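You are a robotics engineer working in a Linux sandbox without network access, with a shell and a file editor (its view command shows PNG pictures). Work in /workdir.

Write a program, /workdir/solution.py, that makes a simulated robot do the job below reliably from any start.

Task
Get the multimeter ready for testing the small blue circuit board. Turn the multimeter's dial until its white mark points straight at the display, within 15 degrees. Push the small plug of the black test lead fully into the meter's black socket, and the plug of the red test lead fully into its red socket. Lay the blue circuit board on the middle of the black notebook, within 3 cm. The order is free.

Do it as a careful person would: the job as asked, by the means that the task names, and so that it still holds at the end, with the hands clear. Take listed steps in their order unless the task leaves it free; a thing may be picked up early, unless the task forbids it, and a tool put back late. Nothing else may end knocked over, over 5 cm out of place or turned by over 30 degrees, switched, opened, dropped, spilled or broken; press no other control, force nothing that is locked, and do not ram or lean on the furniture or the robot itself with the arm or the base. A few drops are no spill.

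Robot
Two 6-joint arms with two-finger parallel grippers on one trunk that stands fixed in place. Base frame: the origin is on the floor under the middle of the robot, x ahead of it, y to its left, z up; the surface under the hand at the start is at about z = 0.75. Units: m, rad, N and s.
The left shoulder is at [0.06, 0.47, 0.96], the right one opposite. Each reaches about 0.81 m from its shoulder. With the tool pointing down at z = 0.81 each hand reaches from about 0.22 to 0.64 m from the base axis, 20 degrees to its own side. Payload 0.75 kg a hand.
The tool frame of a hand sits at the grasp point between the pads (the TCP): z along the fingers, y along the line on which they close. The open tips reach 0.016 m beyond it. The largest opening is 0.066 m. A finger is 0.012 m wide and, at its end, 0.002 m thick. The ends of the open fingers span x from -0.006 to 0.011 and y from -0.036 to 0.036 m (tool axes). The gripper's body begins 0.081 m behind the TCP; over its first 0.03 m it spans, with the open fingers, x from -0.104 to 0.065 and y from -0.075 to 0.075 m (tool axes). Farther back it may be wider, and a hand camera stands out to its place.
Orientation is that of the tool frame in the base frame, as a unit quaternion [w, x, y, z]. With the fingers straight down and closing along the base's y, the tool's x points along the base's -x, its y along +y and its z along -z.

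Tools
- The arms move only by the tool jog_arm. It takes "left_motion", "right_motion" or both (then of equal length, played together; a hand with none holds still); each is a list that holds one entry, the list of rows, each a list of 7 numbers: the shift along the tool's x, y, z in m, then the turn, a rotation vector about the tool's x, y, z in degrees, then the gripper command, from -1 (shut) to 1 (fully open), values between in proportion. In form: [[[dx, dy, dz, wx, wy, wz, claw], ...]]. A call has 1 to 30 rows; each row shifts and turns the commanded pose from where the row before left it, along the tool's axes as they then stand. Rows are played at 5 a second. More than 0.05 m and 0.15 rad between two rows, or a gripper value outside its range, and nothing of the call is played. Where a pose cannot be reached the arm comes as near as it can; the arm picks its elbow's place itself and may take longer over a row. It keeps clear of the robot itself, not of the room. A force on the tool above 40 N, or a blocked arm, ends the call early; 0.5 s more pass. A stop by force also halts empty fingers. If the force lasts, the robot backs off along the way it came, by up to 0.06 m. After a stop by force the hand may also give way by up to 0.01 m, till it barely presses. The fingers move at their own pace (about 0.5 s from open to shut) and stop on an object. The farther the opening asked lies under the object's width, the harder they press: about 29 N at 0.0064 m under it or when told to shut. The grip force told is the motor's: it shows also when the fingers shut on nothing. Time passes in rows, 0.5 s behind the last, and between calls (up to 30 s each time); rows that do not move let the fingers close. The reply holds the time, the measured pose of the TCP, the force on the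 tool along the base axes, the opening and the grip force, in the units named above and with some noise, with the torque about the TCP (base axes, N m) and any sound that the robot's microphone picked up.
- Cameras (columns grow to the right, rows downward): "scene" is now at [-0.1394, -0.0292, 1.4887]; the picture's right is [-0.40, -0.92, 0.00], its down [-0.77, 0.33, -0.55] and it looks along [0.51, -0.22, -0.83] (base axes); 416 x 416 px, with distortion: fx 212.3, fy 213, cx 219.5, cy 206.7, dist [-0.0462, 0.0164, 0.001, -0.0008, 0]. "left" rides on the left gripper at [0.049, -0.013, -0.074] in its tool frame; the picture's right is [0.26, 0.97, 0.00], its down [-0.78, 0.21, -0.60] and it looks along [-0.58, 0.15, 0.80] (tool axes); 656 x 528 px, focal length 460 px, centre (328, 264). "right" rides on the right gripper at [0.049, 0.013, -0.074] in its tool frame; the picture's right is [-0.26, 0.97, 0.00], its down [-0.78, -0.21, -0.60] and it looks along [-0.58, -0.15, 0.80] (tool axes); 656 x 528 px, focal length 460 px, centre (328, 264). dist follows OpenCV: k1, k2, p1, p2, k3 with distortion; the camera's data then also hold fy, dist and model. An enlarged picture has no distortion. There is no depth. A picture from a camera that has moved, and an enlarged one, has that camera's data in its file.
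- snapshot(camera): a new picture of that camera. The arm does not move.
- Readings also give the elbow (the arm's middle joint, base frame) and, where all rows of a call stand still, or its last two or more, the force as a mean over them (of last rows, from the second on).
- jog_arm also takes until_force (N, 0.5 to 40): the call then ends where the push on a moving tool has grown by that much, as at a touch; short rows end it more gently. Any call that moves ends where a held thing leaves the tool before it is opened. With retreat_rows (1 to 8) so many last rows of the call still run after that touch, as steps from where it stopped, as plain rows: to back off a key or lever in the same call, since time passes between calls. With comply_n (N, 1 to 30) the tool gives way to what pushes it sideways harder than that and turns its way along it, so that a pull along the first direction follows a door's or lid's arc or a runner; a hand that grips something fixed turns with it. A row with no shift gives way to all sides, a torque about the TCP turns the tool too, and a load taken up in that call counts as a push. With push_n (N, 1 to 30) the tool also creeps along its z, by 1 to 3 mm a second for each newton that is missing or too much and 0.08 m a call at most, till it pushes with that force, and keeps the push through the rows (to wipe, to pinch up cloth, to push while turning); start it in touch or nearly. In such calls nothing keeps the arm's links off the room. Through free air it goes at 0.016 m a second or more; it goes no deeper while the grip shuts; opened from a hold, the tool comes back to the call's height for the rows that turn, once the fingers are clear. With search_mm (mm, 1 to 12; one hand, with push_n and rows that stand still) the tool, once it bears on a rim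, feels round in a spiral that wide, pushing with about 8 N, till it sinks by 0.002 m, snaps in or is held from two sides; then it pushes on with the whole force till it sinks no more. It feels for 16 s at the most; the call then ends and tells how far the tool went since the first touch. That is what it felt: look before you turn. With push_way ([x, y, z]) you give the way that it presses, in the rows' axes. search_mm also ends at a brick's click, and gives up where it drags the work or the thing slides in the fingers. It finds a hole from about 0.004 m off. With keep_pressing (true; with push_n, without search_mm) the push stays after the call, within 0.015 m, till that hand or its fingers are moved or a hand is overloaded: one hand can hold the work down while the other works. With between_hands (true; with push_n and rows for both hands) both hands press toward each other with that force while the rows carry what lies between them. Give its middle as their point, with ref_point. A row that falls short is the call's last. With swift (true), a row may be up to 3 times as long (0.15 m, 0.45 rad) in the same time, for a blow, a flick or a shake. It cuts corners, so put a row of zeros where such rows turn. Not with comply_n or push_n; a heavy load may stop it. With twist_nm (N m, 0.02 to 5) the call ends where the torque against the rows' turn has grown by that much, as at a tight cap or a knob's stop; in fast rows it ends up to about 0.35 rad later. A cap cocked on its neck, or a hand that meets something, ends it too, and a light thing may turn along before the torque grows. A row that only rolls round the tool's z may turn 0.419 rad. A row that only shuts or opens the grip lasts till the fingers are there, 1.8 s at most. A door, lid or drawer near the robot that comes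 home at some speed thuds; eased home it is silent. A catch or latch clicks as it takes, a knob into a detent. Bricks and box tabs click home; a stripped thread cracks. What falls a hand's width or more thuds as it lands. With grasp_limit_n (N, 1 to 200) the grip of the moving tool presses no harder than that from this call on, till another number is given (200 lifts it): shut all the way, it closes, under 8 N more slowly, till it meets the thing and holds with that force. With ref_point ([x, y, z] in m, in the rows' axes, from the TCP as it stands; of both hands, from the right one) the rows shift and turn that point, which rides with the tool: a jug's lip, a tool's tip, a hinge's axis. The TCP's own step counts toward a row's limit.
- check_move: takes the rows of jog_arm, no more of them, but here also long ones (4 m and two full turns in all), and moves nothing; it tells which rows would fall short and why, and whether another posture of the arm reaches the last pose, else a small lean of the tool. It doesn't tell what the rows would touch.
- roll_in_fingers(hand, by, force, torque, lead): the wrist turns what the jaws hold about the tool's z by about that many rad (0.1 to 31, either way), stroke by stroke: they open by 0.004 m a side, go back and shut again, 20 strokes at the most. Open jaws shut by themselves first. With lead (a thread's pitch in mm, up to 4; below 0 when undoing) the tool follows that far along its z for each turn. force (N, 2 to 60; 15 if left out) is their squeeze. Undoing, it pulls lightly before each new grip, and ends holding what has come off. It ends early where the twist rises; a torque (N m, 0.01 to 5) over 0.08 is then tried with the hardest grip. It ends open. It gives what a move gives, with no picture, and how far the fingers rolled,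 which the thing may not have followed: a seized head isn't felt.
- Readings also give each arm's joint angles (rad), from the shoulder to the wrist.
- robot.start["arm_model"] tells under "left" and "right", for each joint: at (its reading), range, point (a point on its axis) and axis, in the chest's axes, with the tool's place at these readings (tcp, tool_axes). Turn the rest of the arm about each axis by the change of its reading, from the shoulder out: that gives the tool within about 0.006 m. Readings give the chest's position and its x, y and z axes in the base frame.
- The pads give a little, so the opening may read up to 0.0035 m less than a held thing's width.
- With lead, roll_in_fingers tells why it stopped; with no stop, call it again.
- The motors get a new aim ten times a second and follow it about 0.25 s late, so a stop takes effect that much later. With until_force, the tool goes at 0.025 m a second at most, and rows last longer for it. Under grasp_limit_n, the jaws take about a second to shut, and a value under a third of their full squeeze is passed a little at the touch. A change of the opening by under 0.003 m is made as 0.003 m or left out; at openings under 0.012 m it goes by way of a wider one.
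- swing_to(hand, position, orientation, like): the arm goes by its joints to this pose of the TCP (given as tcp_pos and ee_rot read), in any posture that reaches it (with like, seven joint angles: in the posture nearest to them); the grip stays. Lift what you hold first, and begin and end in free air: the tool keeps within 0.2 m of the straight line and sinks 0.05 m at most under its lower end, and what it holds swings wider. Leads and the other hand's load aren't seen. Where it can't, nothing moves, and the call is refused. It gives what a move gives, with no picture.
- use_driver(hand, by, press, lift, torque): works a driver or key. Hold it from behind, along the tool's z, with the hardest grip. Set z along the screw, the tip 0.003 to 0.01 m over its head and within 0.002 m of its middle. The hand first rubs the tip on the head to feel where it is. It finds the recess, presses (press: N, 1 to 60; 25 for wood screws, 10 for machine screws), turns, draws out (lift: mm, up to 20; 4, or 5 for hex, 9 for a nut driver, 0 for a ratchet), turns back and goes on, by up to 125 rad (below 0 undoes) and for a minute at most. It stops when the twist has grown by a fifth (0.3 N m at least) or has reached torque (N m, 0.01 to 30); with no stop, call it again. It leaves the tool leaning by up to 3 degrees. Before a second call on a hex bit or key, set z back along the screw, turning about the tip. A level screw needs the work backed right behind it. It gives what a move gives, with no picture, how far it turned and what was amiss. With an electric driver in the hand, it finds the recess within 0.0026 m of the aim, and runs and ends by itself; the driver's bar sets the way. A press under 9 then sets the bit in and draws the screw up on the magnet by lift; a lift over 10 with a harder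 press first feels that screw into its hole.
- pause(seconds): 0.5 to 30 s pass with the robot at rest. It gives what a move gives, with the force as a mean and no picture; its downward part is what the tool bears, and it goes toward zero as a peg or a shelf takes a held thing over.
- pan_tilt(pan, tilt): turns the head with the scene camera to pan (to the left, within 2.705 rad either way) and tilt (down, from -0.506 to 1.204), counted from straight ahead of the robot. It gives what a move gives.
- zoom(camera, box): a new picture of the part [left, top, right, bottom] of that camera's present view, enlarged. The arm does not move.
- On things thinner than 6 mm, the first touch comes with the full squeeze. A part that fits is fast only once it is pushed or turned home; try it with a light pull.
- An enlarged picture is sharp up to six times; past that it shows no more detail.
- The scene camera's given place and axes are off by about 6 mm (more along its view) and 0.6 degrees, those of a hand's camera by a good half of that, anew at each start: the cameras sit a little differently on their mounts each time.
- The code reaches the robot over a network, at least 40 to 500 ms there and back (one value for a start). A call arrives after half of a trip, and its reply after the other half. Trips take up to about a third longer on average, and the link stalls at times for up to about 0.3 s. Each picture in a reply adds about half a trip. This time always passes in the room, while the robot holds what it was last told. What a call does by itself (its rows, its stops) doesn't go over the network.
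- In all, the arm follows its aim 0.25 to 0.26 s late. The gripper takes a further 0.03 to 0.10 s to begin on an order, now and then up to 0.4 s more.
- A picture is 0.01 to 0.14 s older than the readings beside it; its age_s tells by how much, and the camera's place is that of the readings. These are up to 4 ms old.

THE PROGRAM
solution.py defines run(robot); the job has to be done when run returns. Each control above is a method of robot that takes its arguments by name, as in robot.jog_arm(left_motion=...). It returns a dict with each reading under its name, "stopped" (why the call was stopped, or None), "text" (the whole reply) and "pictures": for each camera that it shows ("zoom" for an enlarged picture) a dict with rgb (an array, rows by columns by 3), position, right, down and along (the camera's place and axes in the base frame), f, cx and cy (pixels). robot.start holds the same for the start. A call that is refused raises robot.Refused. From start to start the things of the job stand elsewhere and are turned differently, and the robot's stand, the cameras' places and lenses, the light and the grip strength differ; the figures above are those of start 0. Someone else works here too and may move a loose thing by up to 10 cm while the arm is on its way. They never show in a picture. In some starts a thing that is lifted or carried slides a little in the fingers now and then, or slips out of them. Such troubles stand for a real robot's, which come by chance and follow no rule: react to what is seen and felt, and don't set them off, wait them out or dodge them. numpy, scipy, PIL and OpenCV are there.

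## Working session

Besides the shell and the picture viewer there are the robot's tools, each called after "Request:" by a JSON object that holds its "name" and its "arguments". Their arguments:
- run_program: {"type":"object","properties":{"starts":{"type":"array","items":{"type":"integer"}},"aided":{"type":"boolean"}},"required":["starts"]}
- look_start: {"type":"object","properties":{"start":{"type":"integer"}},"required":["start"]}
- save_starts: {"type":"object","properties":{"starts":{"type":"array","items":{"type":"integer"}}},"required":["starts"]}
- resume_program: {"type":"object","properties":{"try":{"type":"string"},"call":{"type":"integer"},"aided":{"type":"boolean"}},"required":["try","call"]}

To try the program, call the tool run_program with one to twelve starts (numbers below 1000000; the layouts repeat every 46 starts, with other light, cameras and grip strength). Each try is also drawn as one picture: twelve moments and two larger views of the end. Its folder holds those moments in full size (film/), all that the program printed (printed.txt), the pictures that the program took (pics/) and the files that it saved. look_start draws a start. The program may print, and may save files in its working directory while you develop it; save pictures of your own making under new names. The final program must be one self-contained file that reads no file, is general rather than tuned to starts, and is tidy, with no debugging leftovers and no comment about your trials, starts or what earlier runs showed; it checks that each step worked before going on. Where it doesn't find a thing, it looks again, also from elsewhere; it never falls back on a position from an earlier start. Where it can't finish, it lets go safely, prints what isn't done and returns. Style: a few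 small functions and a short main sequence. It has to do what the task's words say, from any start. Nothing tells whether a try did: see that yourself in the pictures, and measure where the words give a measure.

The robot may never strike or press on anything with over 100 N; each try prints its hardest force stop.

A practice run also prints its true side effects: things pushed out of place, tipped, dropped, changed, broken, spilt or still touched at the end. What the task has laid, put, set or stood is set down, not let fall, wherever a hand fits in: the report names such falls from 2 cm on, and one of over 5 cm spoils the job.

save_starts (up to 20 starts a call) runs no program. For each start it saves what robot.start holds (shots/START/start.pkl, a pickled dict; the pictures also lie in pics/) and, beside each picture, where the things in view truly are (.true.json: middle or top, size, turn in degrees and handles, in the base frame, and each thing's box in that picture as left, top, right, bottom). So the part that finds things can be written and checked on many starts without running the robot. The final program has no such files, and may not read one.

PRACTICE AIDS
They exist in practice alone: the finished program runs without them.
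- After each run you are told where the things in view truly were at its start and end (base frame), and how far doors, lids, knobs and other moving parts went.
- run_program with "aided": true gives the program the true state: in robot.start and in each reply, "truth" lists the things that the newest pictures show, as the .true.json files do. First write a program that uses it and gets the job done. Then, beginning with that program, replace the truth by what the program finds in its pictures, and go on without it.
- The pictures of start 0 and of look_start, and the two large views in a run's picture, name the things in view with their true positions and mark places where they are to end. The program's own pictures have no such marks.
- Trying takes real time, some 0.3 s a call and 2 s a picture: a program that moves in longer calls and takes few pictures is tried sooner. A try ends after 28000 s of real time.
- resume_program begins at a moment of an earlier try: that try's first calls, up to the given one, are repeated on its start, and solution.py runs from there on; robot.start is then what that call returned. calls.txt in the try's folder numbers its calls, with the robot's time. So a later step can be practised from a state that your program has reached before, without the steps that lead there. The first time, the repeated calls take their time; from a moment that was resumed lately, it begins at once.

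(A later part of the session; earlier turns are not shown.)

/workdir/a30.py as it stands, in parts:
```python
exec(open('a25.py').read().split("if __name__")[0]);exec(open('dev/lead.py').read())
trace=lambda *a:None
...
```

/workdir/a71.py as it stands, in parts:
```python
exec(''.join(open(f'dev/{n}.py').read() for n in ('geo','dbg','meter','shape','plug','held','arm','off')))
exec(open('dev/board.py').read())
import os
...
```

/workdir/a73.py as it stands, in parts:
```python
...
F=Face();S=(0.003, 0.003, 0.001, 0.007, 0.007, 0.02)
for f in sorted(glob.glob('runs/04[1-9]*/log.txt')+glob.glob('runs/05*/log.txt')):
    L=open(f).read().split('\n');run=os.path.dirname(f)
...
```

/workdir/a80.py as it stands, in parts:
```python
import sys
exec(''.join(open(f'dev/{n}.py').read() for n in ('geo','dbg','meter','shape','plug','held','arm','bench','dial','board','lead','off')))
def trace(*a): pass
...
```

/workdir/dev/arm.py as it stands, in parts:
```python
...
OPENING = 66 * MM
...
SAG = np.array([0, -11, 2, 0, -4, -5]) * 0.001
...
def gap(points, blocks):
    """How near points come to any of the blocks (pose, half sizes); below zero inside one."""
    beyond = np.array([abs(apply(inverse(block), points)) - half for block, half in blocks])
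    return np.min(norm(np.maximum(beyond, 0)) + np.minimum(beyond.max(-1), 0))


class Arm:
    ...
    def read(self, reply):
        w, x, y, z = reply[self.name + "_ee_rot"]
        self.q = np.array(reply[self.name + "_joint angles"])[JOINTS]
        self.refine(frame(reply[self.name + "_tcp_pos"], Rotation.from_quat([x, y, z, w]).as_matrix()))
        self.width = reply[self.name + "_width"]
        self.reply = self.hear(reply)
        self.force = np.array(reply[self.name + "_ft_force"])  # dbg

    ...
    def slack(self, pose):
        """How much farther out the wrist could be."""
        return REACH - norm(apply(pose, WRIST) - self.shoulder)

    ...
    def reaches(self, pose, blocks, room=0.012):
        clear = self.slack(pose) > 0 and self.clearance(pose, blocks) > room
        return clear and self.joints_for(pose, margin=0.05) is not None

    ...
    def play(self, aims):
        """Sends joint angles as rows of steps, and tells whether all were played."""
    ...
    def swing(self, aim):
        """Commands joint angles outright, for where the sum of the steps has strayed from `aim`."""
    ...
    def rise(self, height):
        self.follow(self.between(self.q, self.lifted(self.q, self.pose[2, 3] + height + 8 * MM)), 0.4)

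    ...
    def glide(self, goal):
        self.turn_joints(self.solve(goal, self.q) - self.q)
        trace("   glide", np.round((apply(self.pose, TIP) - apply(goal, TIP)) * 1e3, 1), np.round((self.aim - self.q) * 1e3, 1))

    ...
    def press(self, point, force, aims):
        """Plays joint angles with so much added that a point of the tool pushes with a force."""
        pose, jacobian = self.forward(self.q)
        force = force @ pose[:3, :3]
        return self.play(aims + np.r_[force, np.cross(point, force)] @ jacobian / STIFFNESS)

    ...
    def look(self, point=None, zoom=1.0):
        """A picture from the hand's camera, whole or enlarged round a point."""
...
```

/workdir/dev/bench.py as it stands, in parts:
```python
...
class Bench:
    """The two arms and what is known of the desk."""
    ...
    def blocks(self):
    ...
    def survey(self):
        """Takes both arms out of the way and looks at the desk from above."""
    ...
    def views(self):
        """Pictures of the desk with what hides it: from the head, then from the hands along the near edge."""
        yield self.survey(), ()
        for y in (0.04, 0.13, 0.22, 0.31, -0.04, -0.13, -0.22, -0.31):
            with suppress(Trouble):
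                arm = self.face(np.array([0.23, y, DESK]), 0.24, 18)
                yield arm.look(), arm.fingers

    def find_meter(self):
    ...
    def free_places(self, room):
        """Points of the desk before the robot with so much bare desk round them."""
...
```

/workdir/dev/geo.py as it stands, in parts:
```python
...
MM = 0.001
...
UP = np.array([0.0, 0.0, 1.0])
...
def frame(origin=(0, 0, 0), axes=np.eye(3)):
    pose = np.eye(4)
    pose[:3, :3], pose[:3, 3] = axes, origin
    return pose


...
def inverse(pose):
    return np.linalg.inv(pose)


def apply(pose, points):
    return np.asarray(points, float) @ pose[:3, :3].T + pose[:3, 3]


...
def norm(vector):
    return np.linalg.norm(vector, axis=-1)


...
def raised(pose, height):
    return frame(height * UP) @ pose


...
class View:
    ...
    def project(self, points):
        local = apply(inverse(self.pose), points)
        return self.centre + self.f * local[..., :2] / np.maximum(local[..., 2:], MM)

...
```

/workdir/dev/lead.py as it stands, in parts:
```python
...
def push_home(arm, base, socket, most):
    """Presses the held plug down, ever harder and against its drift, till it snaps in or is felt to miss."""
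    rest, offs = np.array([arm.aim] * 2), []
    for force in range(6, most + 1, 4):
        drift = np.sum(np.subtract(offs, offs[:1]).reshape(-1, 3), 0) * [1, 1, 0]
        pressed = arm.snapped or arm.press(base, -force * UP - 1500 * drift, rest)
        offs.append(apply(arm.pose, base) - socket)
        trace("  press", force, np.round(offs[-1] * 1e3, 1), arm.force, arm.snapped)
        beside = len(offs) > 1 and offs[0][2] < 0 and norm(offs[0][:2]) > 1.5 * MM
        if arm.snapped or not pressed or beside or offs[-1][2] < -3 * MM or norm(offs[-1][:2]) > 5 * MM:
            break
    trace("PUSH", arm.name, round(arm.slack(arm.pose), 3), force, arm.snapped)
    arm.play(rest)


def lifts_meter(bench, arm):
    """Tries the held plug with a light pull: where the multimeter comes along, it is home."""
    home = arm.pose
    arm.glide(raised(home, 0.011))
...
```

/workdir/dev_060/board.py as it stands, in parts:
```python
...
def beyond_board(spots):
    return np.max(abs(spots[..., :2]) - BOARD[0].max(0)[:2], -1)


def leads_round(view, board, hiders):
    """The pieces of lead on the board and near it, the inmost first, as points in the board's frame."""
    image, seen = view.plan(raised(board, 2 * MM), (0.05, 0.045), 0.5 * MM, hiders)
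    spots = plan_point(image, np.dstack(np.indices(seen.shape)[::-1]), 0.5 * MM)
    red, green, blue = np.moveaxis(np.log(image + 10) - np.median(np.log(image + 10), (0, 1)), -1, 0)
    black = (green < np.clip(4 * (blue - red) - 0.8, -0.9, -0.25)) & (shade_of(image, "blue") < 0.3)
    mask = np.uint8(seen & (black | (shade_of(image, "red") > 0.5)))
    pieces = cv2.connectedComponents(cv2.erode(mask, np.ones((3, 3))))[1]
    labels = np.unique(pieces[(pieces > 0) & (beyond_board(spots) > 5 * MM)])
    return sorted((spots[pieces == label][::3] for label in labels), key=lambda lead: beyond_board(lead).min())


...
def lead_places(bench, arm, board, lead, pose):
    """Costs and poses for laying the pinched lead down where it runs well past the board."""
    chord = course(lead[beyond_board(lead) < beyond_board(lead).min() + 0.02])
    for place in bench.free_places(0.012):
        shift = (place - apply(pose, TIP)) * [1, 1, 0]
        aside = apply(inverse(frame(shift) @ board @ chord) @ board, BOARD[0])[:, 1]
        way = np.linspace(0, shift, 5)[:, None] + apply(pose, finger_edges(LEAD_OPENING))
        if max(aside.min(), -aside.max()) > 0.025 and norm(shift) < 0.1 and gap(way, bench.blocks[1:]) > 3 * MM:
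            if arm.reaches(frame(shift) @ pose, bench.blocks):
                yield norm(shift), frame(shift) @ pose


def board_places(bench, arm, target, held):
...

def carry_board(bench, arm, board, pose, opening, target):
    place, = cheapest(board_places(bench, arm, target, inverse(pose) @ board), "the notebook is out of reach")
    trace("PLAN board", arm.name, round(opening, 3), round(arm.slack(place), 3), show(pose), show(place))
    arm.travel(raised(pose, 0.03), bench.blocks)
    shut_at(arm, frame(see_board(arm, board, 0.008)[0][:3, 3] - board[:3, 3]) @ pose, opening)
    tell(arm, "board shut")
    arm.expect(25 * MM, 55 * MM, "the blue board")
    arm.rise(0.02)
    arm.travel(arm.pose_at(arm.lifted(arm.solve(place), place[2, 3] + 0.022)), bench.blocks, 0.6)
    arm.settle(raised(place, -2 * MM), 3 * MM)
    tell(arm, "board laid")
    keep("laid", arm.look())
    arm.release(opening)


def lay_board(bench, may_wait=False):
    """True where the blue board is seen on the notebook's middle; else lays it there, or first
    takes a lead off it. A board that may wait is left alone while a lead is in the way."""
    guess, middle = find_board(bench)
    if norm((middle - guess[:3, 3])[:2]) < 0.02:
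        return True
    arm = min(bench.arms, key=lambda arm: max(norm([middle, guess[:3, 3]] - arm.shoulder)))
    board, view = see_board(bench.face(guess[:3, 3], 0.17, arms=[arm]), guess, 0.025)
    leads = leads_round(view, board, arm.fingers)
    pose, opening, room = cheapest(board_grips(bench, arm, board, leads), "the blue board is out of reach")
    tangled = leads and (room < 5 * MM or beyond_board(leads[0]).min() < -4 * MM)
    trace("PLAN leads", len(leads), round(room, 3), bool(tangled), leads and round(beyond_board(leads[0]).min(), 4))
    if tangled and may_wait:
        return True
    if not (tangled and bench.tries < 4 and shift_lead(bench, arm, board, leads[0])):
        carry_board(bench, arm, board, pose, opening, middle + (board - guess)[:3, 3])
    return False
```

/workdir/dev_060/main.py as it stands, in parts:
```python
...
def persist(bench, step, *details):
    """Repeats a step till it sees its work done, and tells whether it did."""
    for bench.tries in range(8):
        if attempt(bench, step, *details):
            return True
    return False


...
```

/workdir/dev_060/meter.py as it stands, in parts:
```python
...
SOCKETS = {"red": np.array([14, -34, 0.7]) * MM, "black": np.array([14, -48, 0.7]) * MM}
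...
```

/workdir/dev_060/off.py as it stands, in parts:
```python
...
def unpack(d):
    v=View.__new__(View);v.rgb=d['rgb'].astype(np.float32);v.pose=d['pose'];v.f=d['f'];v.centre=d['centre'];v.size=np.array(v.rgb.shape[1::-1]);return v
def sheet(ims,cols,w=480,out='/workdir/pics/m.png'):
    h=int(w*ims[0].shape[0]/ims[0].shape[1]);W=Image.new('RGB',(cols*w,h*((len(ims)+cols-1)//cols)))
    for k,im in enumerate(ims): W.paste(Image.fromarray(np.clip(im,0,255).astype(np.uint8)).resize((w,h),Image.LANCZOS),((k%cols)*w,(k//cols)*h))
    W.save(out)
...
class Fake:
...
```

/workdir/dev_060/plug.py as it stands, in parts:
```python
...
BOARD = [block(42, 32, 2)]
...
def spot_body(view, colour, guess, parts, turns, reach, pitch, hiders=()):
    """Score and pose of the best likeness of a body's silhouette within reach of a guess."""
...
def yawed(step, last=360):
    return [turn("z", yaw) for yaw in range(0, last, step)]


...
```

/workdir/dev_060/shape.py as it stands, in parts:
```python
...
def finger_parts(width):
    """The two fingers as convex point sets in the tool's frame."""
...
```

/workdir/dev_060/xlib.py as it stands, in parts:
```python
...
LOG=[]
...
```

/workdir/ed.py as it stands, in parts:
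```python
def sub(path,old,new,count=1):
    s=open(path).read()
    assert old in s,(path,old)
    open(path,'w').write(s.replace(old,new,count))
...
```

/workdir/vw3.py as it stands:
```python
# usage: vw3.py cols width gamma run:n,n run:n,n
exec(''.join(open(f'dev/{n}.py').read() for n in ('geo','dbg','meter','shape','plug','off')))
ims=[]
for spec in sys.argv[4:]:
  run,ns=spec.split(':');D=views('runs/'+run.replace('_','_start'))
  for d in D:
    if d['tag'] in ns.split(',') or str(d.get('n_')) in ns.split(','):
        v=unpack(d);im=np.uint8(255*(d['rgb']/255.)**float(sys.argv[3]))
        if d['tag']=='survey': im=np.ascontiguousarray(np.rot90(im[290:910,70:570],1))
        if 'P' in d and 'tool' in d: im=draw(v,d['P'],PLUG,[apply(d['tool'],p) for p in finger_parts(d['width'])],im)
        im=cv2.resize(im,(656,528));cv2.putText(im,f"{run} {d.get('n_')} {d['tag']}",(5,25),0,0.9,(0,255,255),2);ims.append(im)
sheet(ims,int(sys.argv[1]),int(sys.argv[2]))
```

```bash
cd /workdir && cat > /tmp/ed3.py <<'EOF'
from ed import *
P='dev/lead.py'
sub(P,'''    rest, offs = np.array([arm.aim] * 2), []
''','''    rest, start, offs = np.array([arm.aim] * 2), arm.q, []
''')
sub(P,'''    trace("PUSH", arm.name, round(arm.slack(arm.pose), 3), force, arm.snapped)
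    arm.play(rest)
''','''    trace("PUSH", arm.name, round(arm.slack(arm.pose), 3), force, arm.snapped)
    if arm.snapped:
        arm.press(base, -(force + 4) * UP, rest)
        rest += arm.q - start
    arm.play(rest)
    trace("  eased", np.round((apply(arm.pose, base) - socket) * 1e3, 1), arm.force)
''')
sub('dev/board.py','''np.median(np.log(image + 10), (0, 1))''','''np.median(np.log(image[seen] + 10), 0)''')
EOF
python3 /tmp/ed3.py; cat > a81.py <<'EOF'
import sys,re
exec(''.join(open(f'dev/{n}.py').read() for n in ('geo','dbg','meter','shape','plug','held','arm','bench','dial','board','lead','off')))
def trace(*a): pass
def keep(*a,**k): pass
b=Bench(Fake(1))
ims=[]
for run in sorted(glob.glob('runs/0[4-6]*')):
    try: log=open(run+'/log.txt').read()
    except: continue
    m=re.search(r'PLAN board (\w+).*?board shut None \[(.*?)\] yaw (\S+) z \[(.*?)\].*?\] (0\.\d+) .*?board laid None \[(.*?)\] yaw (\S+) z \[(.*?)\].*?\] (0\.\d+) .*?keep (\d+) laid',log,re.S)
    if not m: continue
    name=m[1];arm=b.arms[name=='right']
    def pose(p,yaw,z):
        p=np.array(p.split(),float)*MM;z=np.array(z.split(),float);z/=norm(z);x=np.array([np.cos(np.radians(float(yaw))),np.sin(np.radians(float(yaw))),0]);x[2]=-(x@z)/z[2];x/=norm(x)
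        return frame(p,np.column_stack([x,np.cross(z,x),z]))
    T0,T1,w=pose(m[2],m[3],m[4]),pose(m[6],m[7],m[8]),float(m[9])
    D={d['n_']:d for d in views(run)};n=int(m[10]);B=D[max(k for k in D if k<n and D[k]['tag']=='board')]['P']
    view=unpack(D[n]);fingers=[apply(T1,p) for p in finger_parts(w)]
    guess=T1@inverse(T0)@B
    score,board=spot_body(view,'blue',guess,BOARD,yawed(4,180),0.008,0.7*MM,fingers)
    inner=[apply(T1,p) for p in finger_parts(w-6*MM)]
    leads=leads_round(view,board,fingers+inner)
    d=beyond_board(leads[0]).min()*1e3 if leads else 99
    print(run[5:],round(score,2),round(d,1),end=' | ')
    if d<-1.5 or '062_start73' in run:
        im=np.ascontiguousarray(view.rgb.astype(np.uint8))
        for p in view.project(apply(raised(board,2*MM),leads[0] if leads else np.zeros((1,3)))): cv2.circle(im,np.int32(p),0,(255,255,0),-1)
        cv2.polylines(im,[np.int32(view.project(apply(board,BOARD[0][[1,3,7,5]])))],True,(0,255,0));cv2.putText(im,f'{run[5:]} {d:.1f}',(5,25),0,0.8,(0,255,255),2);ims.append(im)
sheet(ims[:12],4,420)
EOF
python3 a81.py
```

```text
041_start0 0.58 14.5 | 041_start13 0.16 0.5 | 041_start17 0.51 3.5 | 041_start20 0.36 1.0 | 041_start21 0.28 3.0 | 041_start4 0.37 2.0 | 041_start49 0.63 2.0 | 041_start6 0.25 -0.5 | 042_start0 0.03 5.5 | 042_start17 0.54 3.0 | 042_start22 0.64 99 | 042_start23 0.48 99 | 042_start24 0.25 2.5 | 042_start25 0.49 3.5 | 042_start26 0.41 4.5 | 042_start4 0.33 2.0 | 043_start46 0.59 3.0 | 043_start48 0.46 -2.5 | 043_start54 0.64 19.0 | 043_start56 0.67 99 | 043_start68 0.26 2.0 | 043_start71 0.09 -0.5 | 044_start54 0.64 11.0 | 044_start56 0.54 99 | 044_start68 0.39 1.5 | 049_start54 0.64 12.5 | 049_start56 0.63 99 | 049_start68 0.47 20.0 | 050_start27 0.49 1.0 | 050_start28 0.37 3.0 | 050_start29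 0.4 2.5 | 050_start30 0.65 2.5 | 050_start31 0.4 2.0 | 050_start32 0.29 4.0 | 050_start33 0.19 3.0 | 050_start56 0.63 99 | 051_start0 0.59 3.0 | 051_start22 0.36 2.0 | 051_start27 -0.0 6.0 | 051_start29 0.15 5.0 | 051_start48 0.53 99 | 051_start54 0.16 2.0 | 051_start56 0.49 99 | 052_start102 0.27 99 | 052_start29 0.42 9.0 | 052_start73 0.37 23.0 | 052_start75 0.33 12.0 | 052_start78 0.44 -2.5 | 052_start94 0.57 2.0 | 062_start54 0.42 19.0 | 062_start56 0.51 99 | 062_start73 0.27 -2.0 | 062_start75 0.38 0.0 | 062_start78 0.24 3.0 | 062_start94 0.59 -1.0 | 
```

View /workdir/pics/m.png

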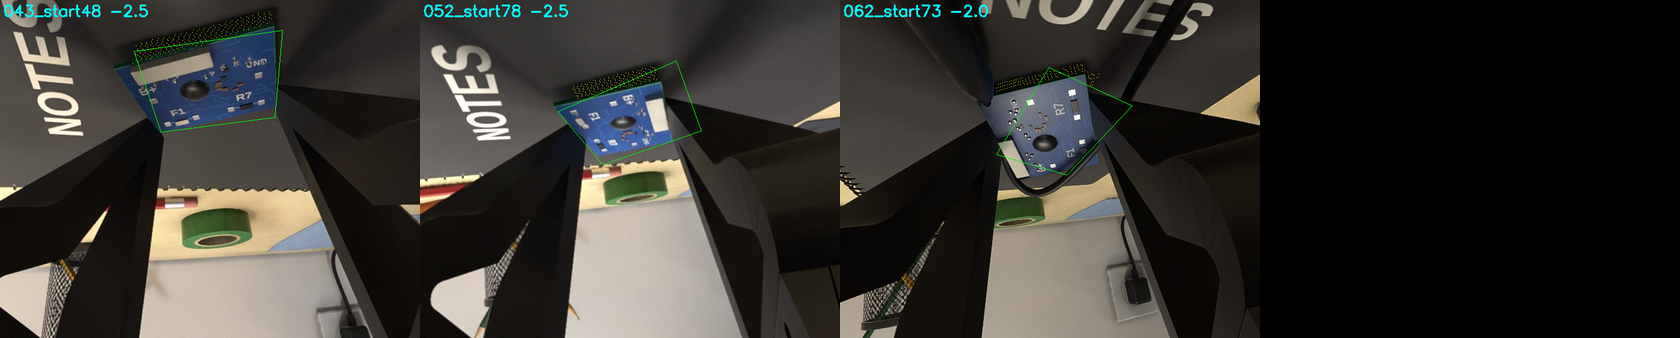

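```bash
cd /workdir && cat > /tmp/ed4.py <<'EOF'
from ed import *
P='dev/board.py'
sub(P,'''def carry_board(bench, arm, board, pose, opening, target):
''','''def slide_clear(bench, arm, board, leads, target):
    """Draws the gripped board away from a lead that it could scoop up on its way to the target."""
    spots = np.vstack([np.zeros((0, 3)), *leads])
    ahead = spots[(beyond_board(spots) < 8 * MM) & (spots @ apply(inverse(board), target) > 0)]
    if len(ahead):
        way = board[:3, :3] @ ahead.mean(0)
        clear = frame(2 * MM * UP - 0.02 * way / norm(way)) @ arm.pose
        trace("PLAN slide", np.round(way * 1e3), arm.reaches(clear, bench.blocks))
        if arm.reaches(clear, bench.blocks):
            arm.glide(clear)
            keep("laid", arm.look())


def carry_board(bench, arm, board, leads, pose, opening, target):
''')
sub(P,'''    arm.rise(0.02)
''','''    slide_clear(bench, arm, board, leads, target)
    arm.rise(0.02)
    keep("laid", arm.look())
''')
sub(P,'carry_board(bench, arm, board, pose, opening, middle','carry_board(bench, arm, board, leads, pose, opening, middle')
sub(P,'''        if max(aside.min(), -aside.max()) > 0.025 and norm(shift) < 0.1 and gap(way, bench.blocks[1:]) > 3 * MM:
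            if arm.reaches(frame(shift) @ pose, bench.blocks):
                yield norm(shift), frame(shift) @ pose
''','''        if max(aside.min(), -aside.max()) > 0.025 and norm(shift) < 0.1 and gap(way, bench.blocks[1:]) > 3 * MM:
            if arm.reaches(frame(shift) @ pose, bench.blocks):
                pull = norm(place - sockets) - norm(place - shift - sockets)
                yield norm(shift) + 2 * max(pull, 0) * bool(bench.seated), frame(shift) @ pose
''')
sub(P,'''    for place in bench.free_places(0.012):
''','''    sockets = apply(bench.meter, SOCKETS["black"])
    for place in bench.free_places(0.012):
''')
EOF
python3 /tmp/ed4.py; cat dev/e22.py; ./mk.sh xlib.py main.py e22.py; grep -n pan_tilt runs/062_start73/calls.txt; sed -n '138,150p' runs/062_start73/calls.txt
```

```text
def run(robot):
    bench = Bench(robot)
    bench.find_meter()
    persist(bench, lay_board)
    bench.survey()
    print('\n'.join(l[:160] for l in LOG if l.startswith(('PLAN','STOP','SWING','lead shut')))[:900])
3:3 9.7 s pan_tilt
37:37 86.2 s pan_tilt
45:45 99.9 s pan_tilt
63:63 139.9 s pan_tilt
147:147 331.3 s pan_tilt
169:169 374.3 s pan_tilt
177:177 390.5 s pan_tilt
191:191 411.6 s pan_tilt
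138 312.2 s jog_arm
139 313.9 s jog_arm
140 315.7 s jog_arm
141 317.7 s jog_arm
142 319.5 s jog_arm
143 323.5 s jog_arm
144 323.8 s snapshot
145 324.4 s zoom
146 330.0 s jog_arm
147 331.3 s pan_tilt
148 331.7 s snapshot
149 332.3 s zoom
150 332.8 s zoom
```

Request:
{"name": "resume_program", "arguments": {"try": "062_start73", "call": 146, "aided": true}}

```text
start 73: the program crashed; ended at 330 s after 0 calls; force stops 0; side effects: none; picture: runs/063_start73/film.png
truly, at the start (base frame, m): range dial middle [0.418, -0.029, 0.78], turned to 45.0 degrees (shut 0.0, open 270.0); multimeter middle [0.422, -0.028, 0.763], turned -81.0 degrees; salvaged circuit board middle [0.32, -0.13, 0.754], turned -160.0 degrees; notebook middle [0.61, -0.116, 0.756], turned 93.0 degrees; test lead middle [0.341, 0.137, 0.752]; test probe middle [0.402, 0.19, 0.755], turned -90.0 degrees; test lead middle [0.243, -0.083, 0.743]; ruler middle [0.476, -0.36, 0.751], turned -90.0 degrees; small battery middle [0.529, 0.138, 0.759], turned -78.0 degrees; case screw middle [0.552, 0.057, 0.756], turned 50.0 degrees; case screw middle [0.566, 0.047, 0.756], turned -50.0 degrees; power resistor middle [0.536, -0.408, 0.758], turned -84.0 degrees; spare circuit board middle [0.42, -0.24, 0.754], turned -90.0 degrees; glass fuse middle [0.542, -0.303, 0.757], turned -98.0 degrees; small battery middle [0.511, 0.196, 0.759], turned -87.0 degrees; screw tray middle [0.575, 0.05, 0.756], turned -94.0 degrees
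truly, at the end (base frame, m): range dial middle [0.419, -0.029, 0.78], turned to 135.0 degrees (shut 0.0, open 270.0); test lead plug middle [0.369, -0.054, 0.784], turned 24.0 degrees; multimeter middle [0.423, -0.029, 0.763], turned -80.0 degrees; test lead plug middle [0.388, -0.043, 0.784], turned -88.0 degrees; salvaged circuit board middle [0.32, -0.13, 0.754], turned -160.0 degrees; notebook middle [0.61, -0.116, 0.756], turned 93.0 degrees; test probe middle [0.338, -0.26, 0.755], turned -91.0 degrees; steel parts dish middle [0.35, -0.48, 0.771], turned -90.0 degrees; spare circuit board middle [0.42, -0.24, 0.754], turned -90.0 degrees; test probe middle [0.402, 0.19, 0.755], turned -90.0 degrees; test lead middle [0.347, 0.138, 0.755]; ruler middle [0.476, -0.36, 0.751], turned -90.0 degrees; test lead middle [0.319, -0.066, 0.765]; glass fuse middle [0.542, -0.303, 0.757], turned -98.0 degrees; small battery middle [0.511, 0.196, 0.759], turned -87.0 degrees; small battery middle [0.545, 0.195, 0.759], turned -91.0 degrees
truly, parts that move: range dial turns from 0 (shut) to 270 (open) degrees: 45 at the start, 44.2 to 135 on the way, 135 at the end
Traceback (most recent call last):
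  File "solution.py", line 1771, in run
    bench = Bench(robot)
  File "solution.py", line 899, in __init__
    self.arms = [Arm(robot, "left"), Arm(robot, "right")]
                 ~~~^^^^^^^^^^^^^^^
  File "solution.py", line 579, in __init__
    self.lens = View(robot.start["pictures"][name])
                     ~~~~~~~~~~~~~~~~~~~~~~~^^^^^^
KeyError: 'left'
```

```bash
cd /workdir && cat > dev/e25.py <<'EOF'


def resumed(robot):
    pictures = {}
    for name in ("left", "right"):
        reply = robot.snapshot(camera=name)
        pictures[name] = reply["pictures"][name]
    robot.start["pictures"] = pictures
    bench = Bench(robot)
    for arm in bench.arms:
        arm.claw = 2 * arm.width / OPENING - 1
        arm.swing(arm.q + SAG)
    return bench


def run(robot):
    bench = resumed(robot)
    bench.find_meter()
    persist(bench, lay_board)
    bench.survey()
    print('\n'.join(l[:160] for l in LOG if l.startswith(('PLAN','STOP','SWING','lead shut')))[:900])
EOF
./mk.sh xlib.py main.py e25.py
```

```text
(no output)
```

Request:
{"name": "resume_program", "arguments": {"try": "062_start73", "call": 146, "aided": true}}

```text
start 73: the program ran to its end; ended at 420 s after 57 calls; force stops 0; side effects: none; picture: runs/064_start73/film.png
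truly, at the start (base frame, m): range dial middle [0.418, -0.029, 0.78], turned to 45.0 degrees (shut 0.0, open 270.0); multimeter middle [0.422, -0.028, 0.763], turned -81.0 degrees; salvaged circuit board middle [0.32, -0.13, 0.754], turned -160.0 degrees; notebook middle [0.61, -0.116, 0.756], turned 93.0 degrees; test lead middle [0.341, 0.137, 0.752]; test probe middle [0.402, 0.19, 0.755], turned -90.0 degrees; test lead middle [0.243, -0.083, 0.743]; ruler middle [0.476, -0.36, 0.751], turned -90.0 degrees; small battery middle [0.529, 0.138, 0.759], turned -78.0 degrees; case screw middle [0.552, 0.057, 0.756], turned 50.0 degrees; case screw middle [0.566, 0.047, 0.756], turned -50.0 degrees; power resistor middle [0.536, -0.408, 0.758], turned -84.0 degrees; spare circuit board middle [0.42, -0.24, 0.754], turned -90.0 degrees; glass fuse middle [0.542, -0.303, 0.757], turned -98.0 degrees; small battery middle [0.511, 0.196, 0.759], turned -87.0 degrees; screw tray middle [0.575, 0.05, 0.756], turned -94.0 degrees
truly, at the end (base frame, m): range dial middle [0.419, -0.029, 0.78], turned to 135.0 degrees (shut 0.0, open 270.0); test lead plug middle [0.369, -0.054, 0.784], turned 24.0 degrees; multimeter middle [0.423, -0.029, 0.763], turned -80.0 degrees; test lead plug middle [0.388, -0.043, 0.784], turned -88.0 degrees; salvaged circuit board middle [0.597, -0.113, 0.767], turned -146.0 degrees; notebook middle [0.608, -0.115, 0.756], turned 93.0 degrees; test probe middle [0.338, -0.26, 0.755], turned -91.0 degrees; steel parts dish middle [0.35, -0.48, 0.771], turned -90.0 degrees; spare circuit board middle [0.42, -0.24, 0.754], turned -90.0 degrees; test probe middle [0.402, 0.19, 0.755], turned -90.0 degrees; test lead middle [0.347, 0.138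, 0.755]; ruler middle [0.476, -0.36, 0.751], turned -90.0 degrees; test lead middle [0.318, -0.066, 0.764]; glass fuse middle [0.542, -0.303, 0.757], turned -98.0 degrees; small battery middle [0.511, 0.196, 0.759], turned -87.0 degrees; small battery middle [0.545, 0.195, 0.759], turned -91.0 degrees
truly, parts that move: range dial turns from 0 (shut) to 270 (open) degrees: 45 at the start, 45 to 135 on the way, 135 at the end
SWING left [0. 0. 0. 0. 0. 0.] [  0. -12.   2.  -0.  -5.  -5.] None
SWING right [0. 0. 0. 0. 0. 0.] [  1. -11.  -1.  -0.  -0.  -4.] None
PLAN leads 2 0.008 False -0.004
PLAN board right 0.057 0.062 [ 319.2 -127.3  767.5] yaw 169.0 z [ 0.254 -0.049 -0.966] [ 598.7 -115.3  780.5] yaw -146.7 z [ 0.491  0.323 -0.809]
PLAN slide [25. -4.  0.] True
```

```bash
cd /workdir && python3 vw3.py 3 560 0.6 064_73:laid,board && grep -E "keep.*(laid|board)" runs/064_start73/log.txt | tr '\n' ' '
```

```text
keep 7 board keep 8 board keep 9 laid keep 10 laid keep 11 laid 
```

View /workdir/pics/m.png

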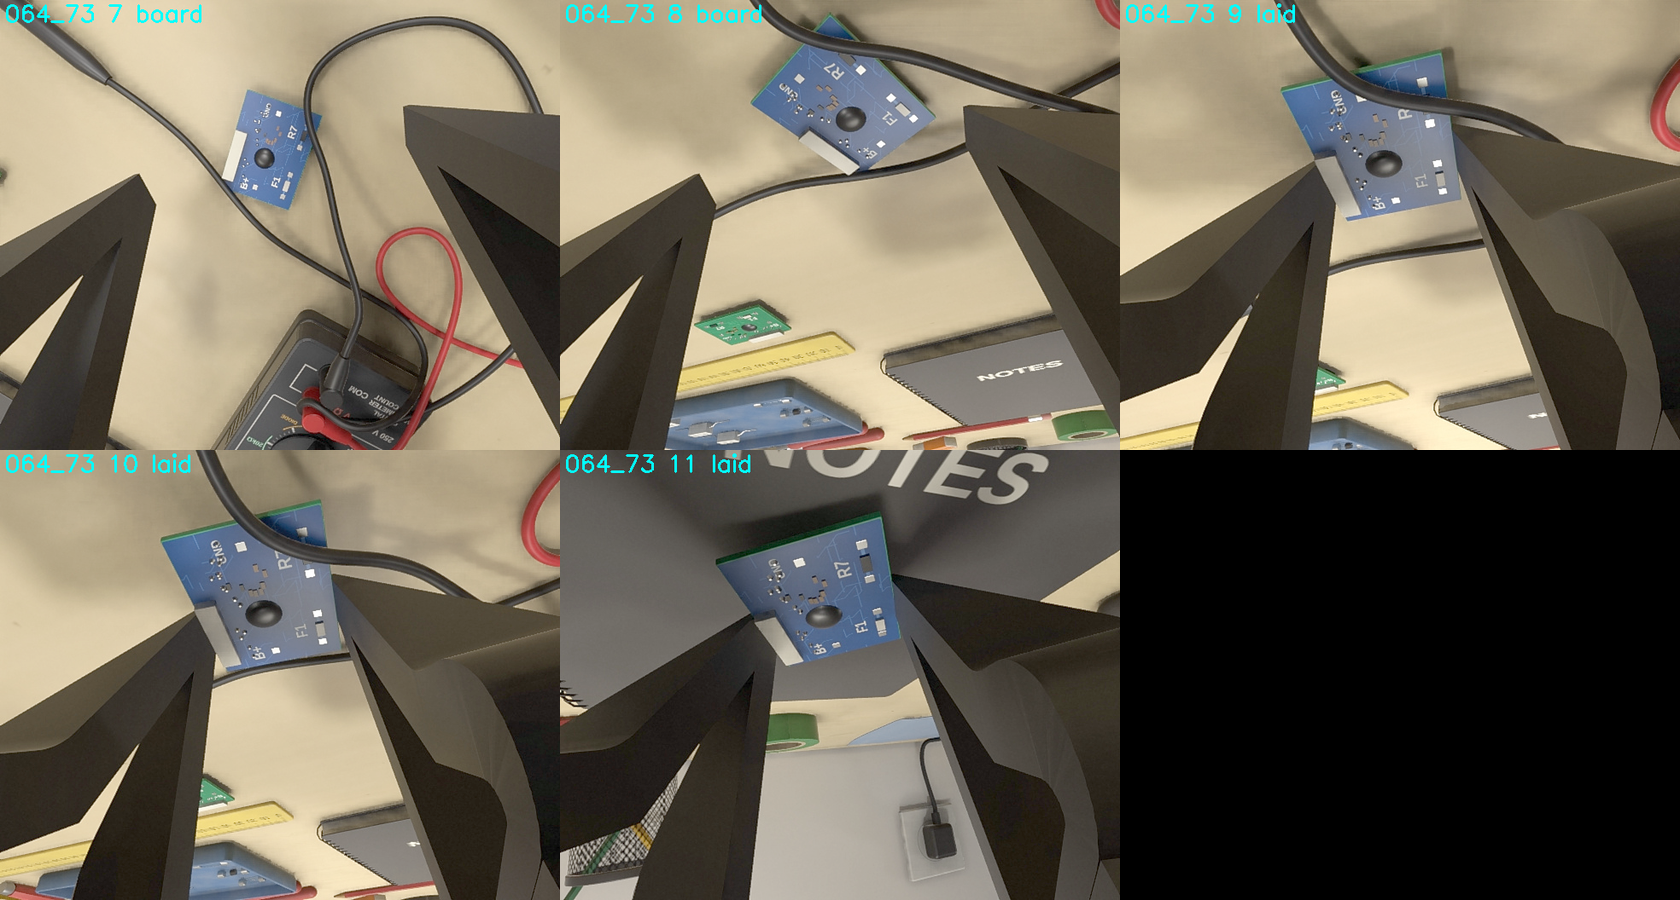

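```bash
cd /workdir && ./mk.sh xlib.py main.py
```

```text
(no output)
```

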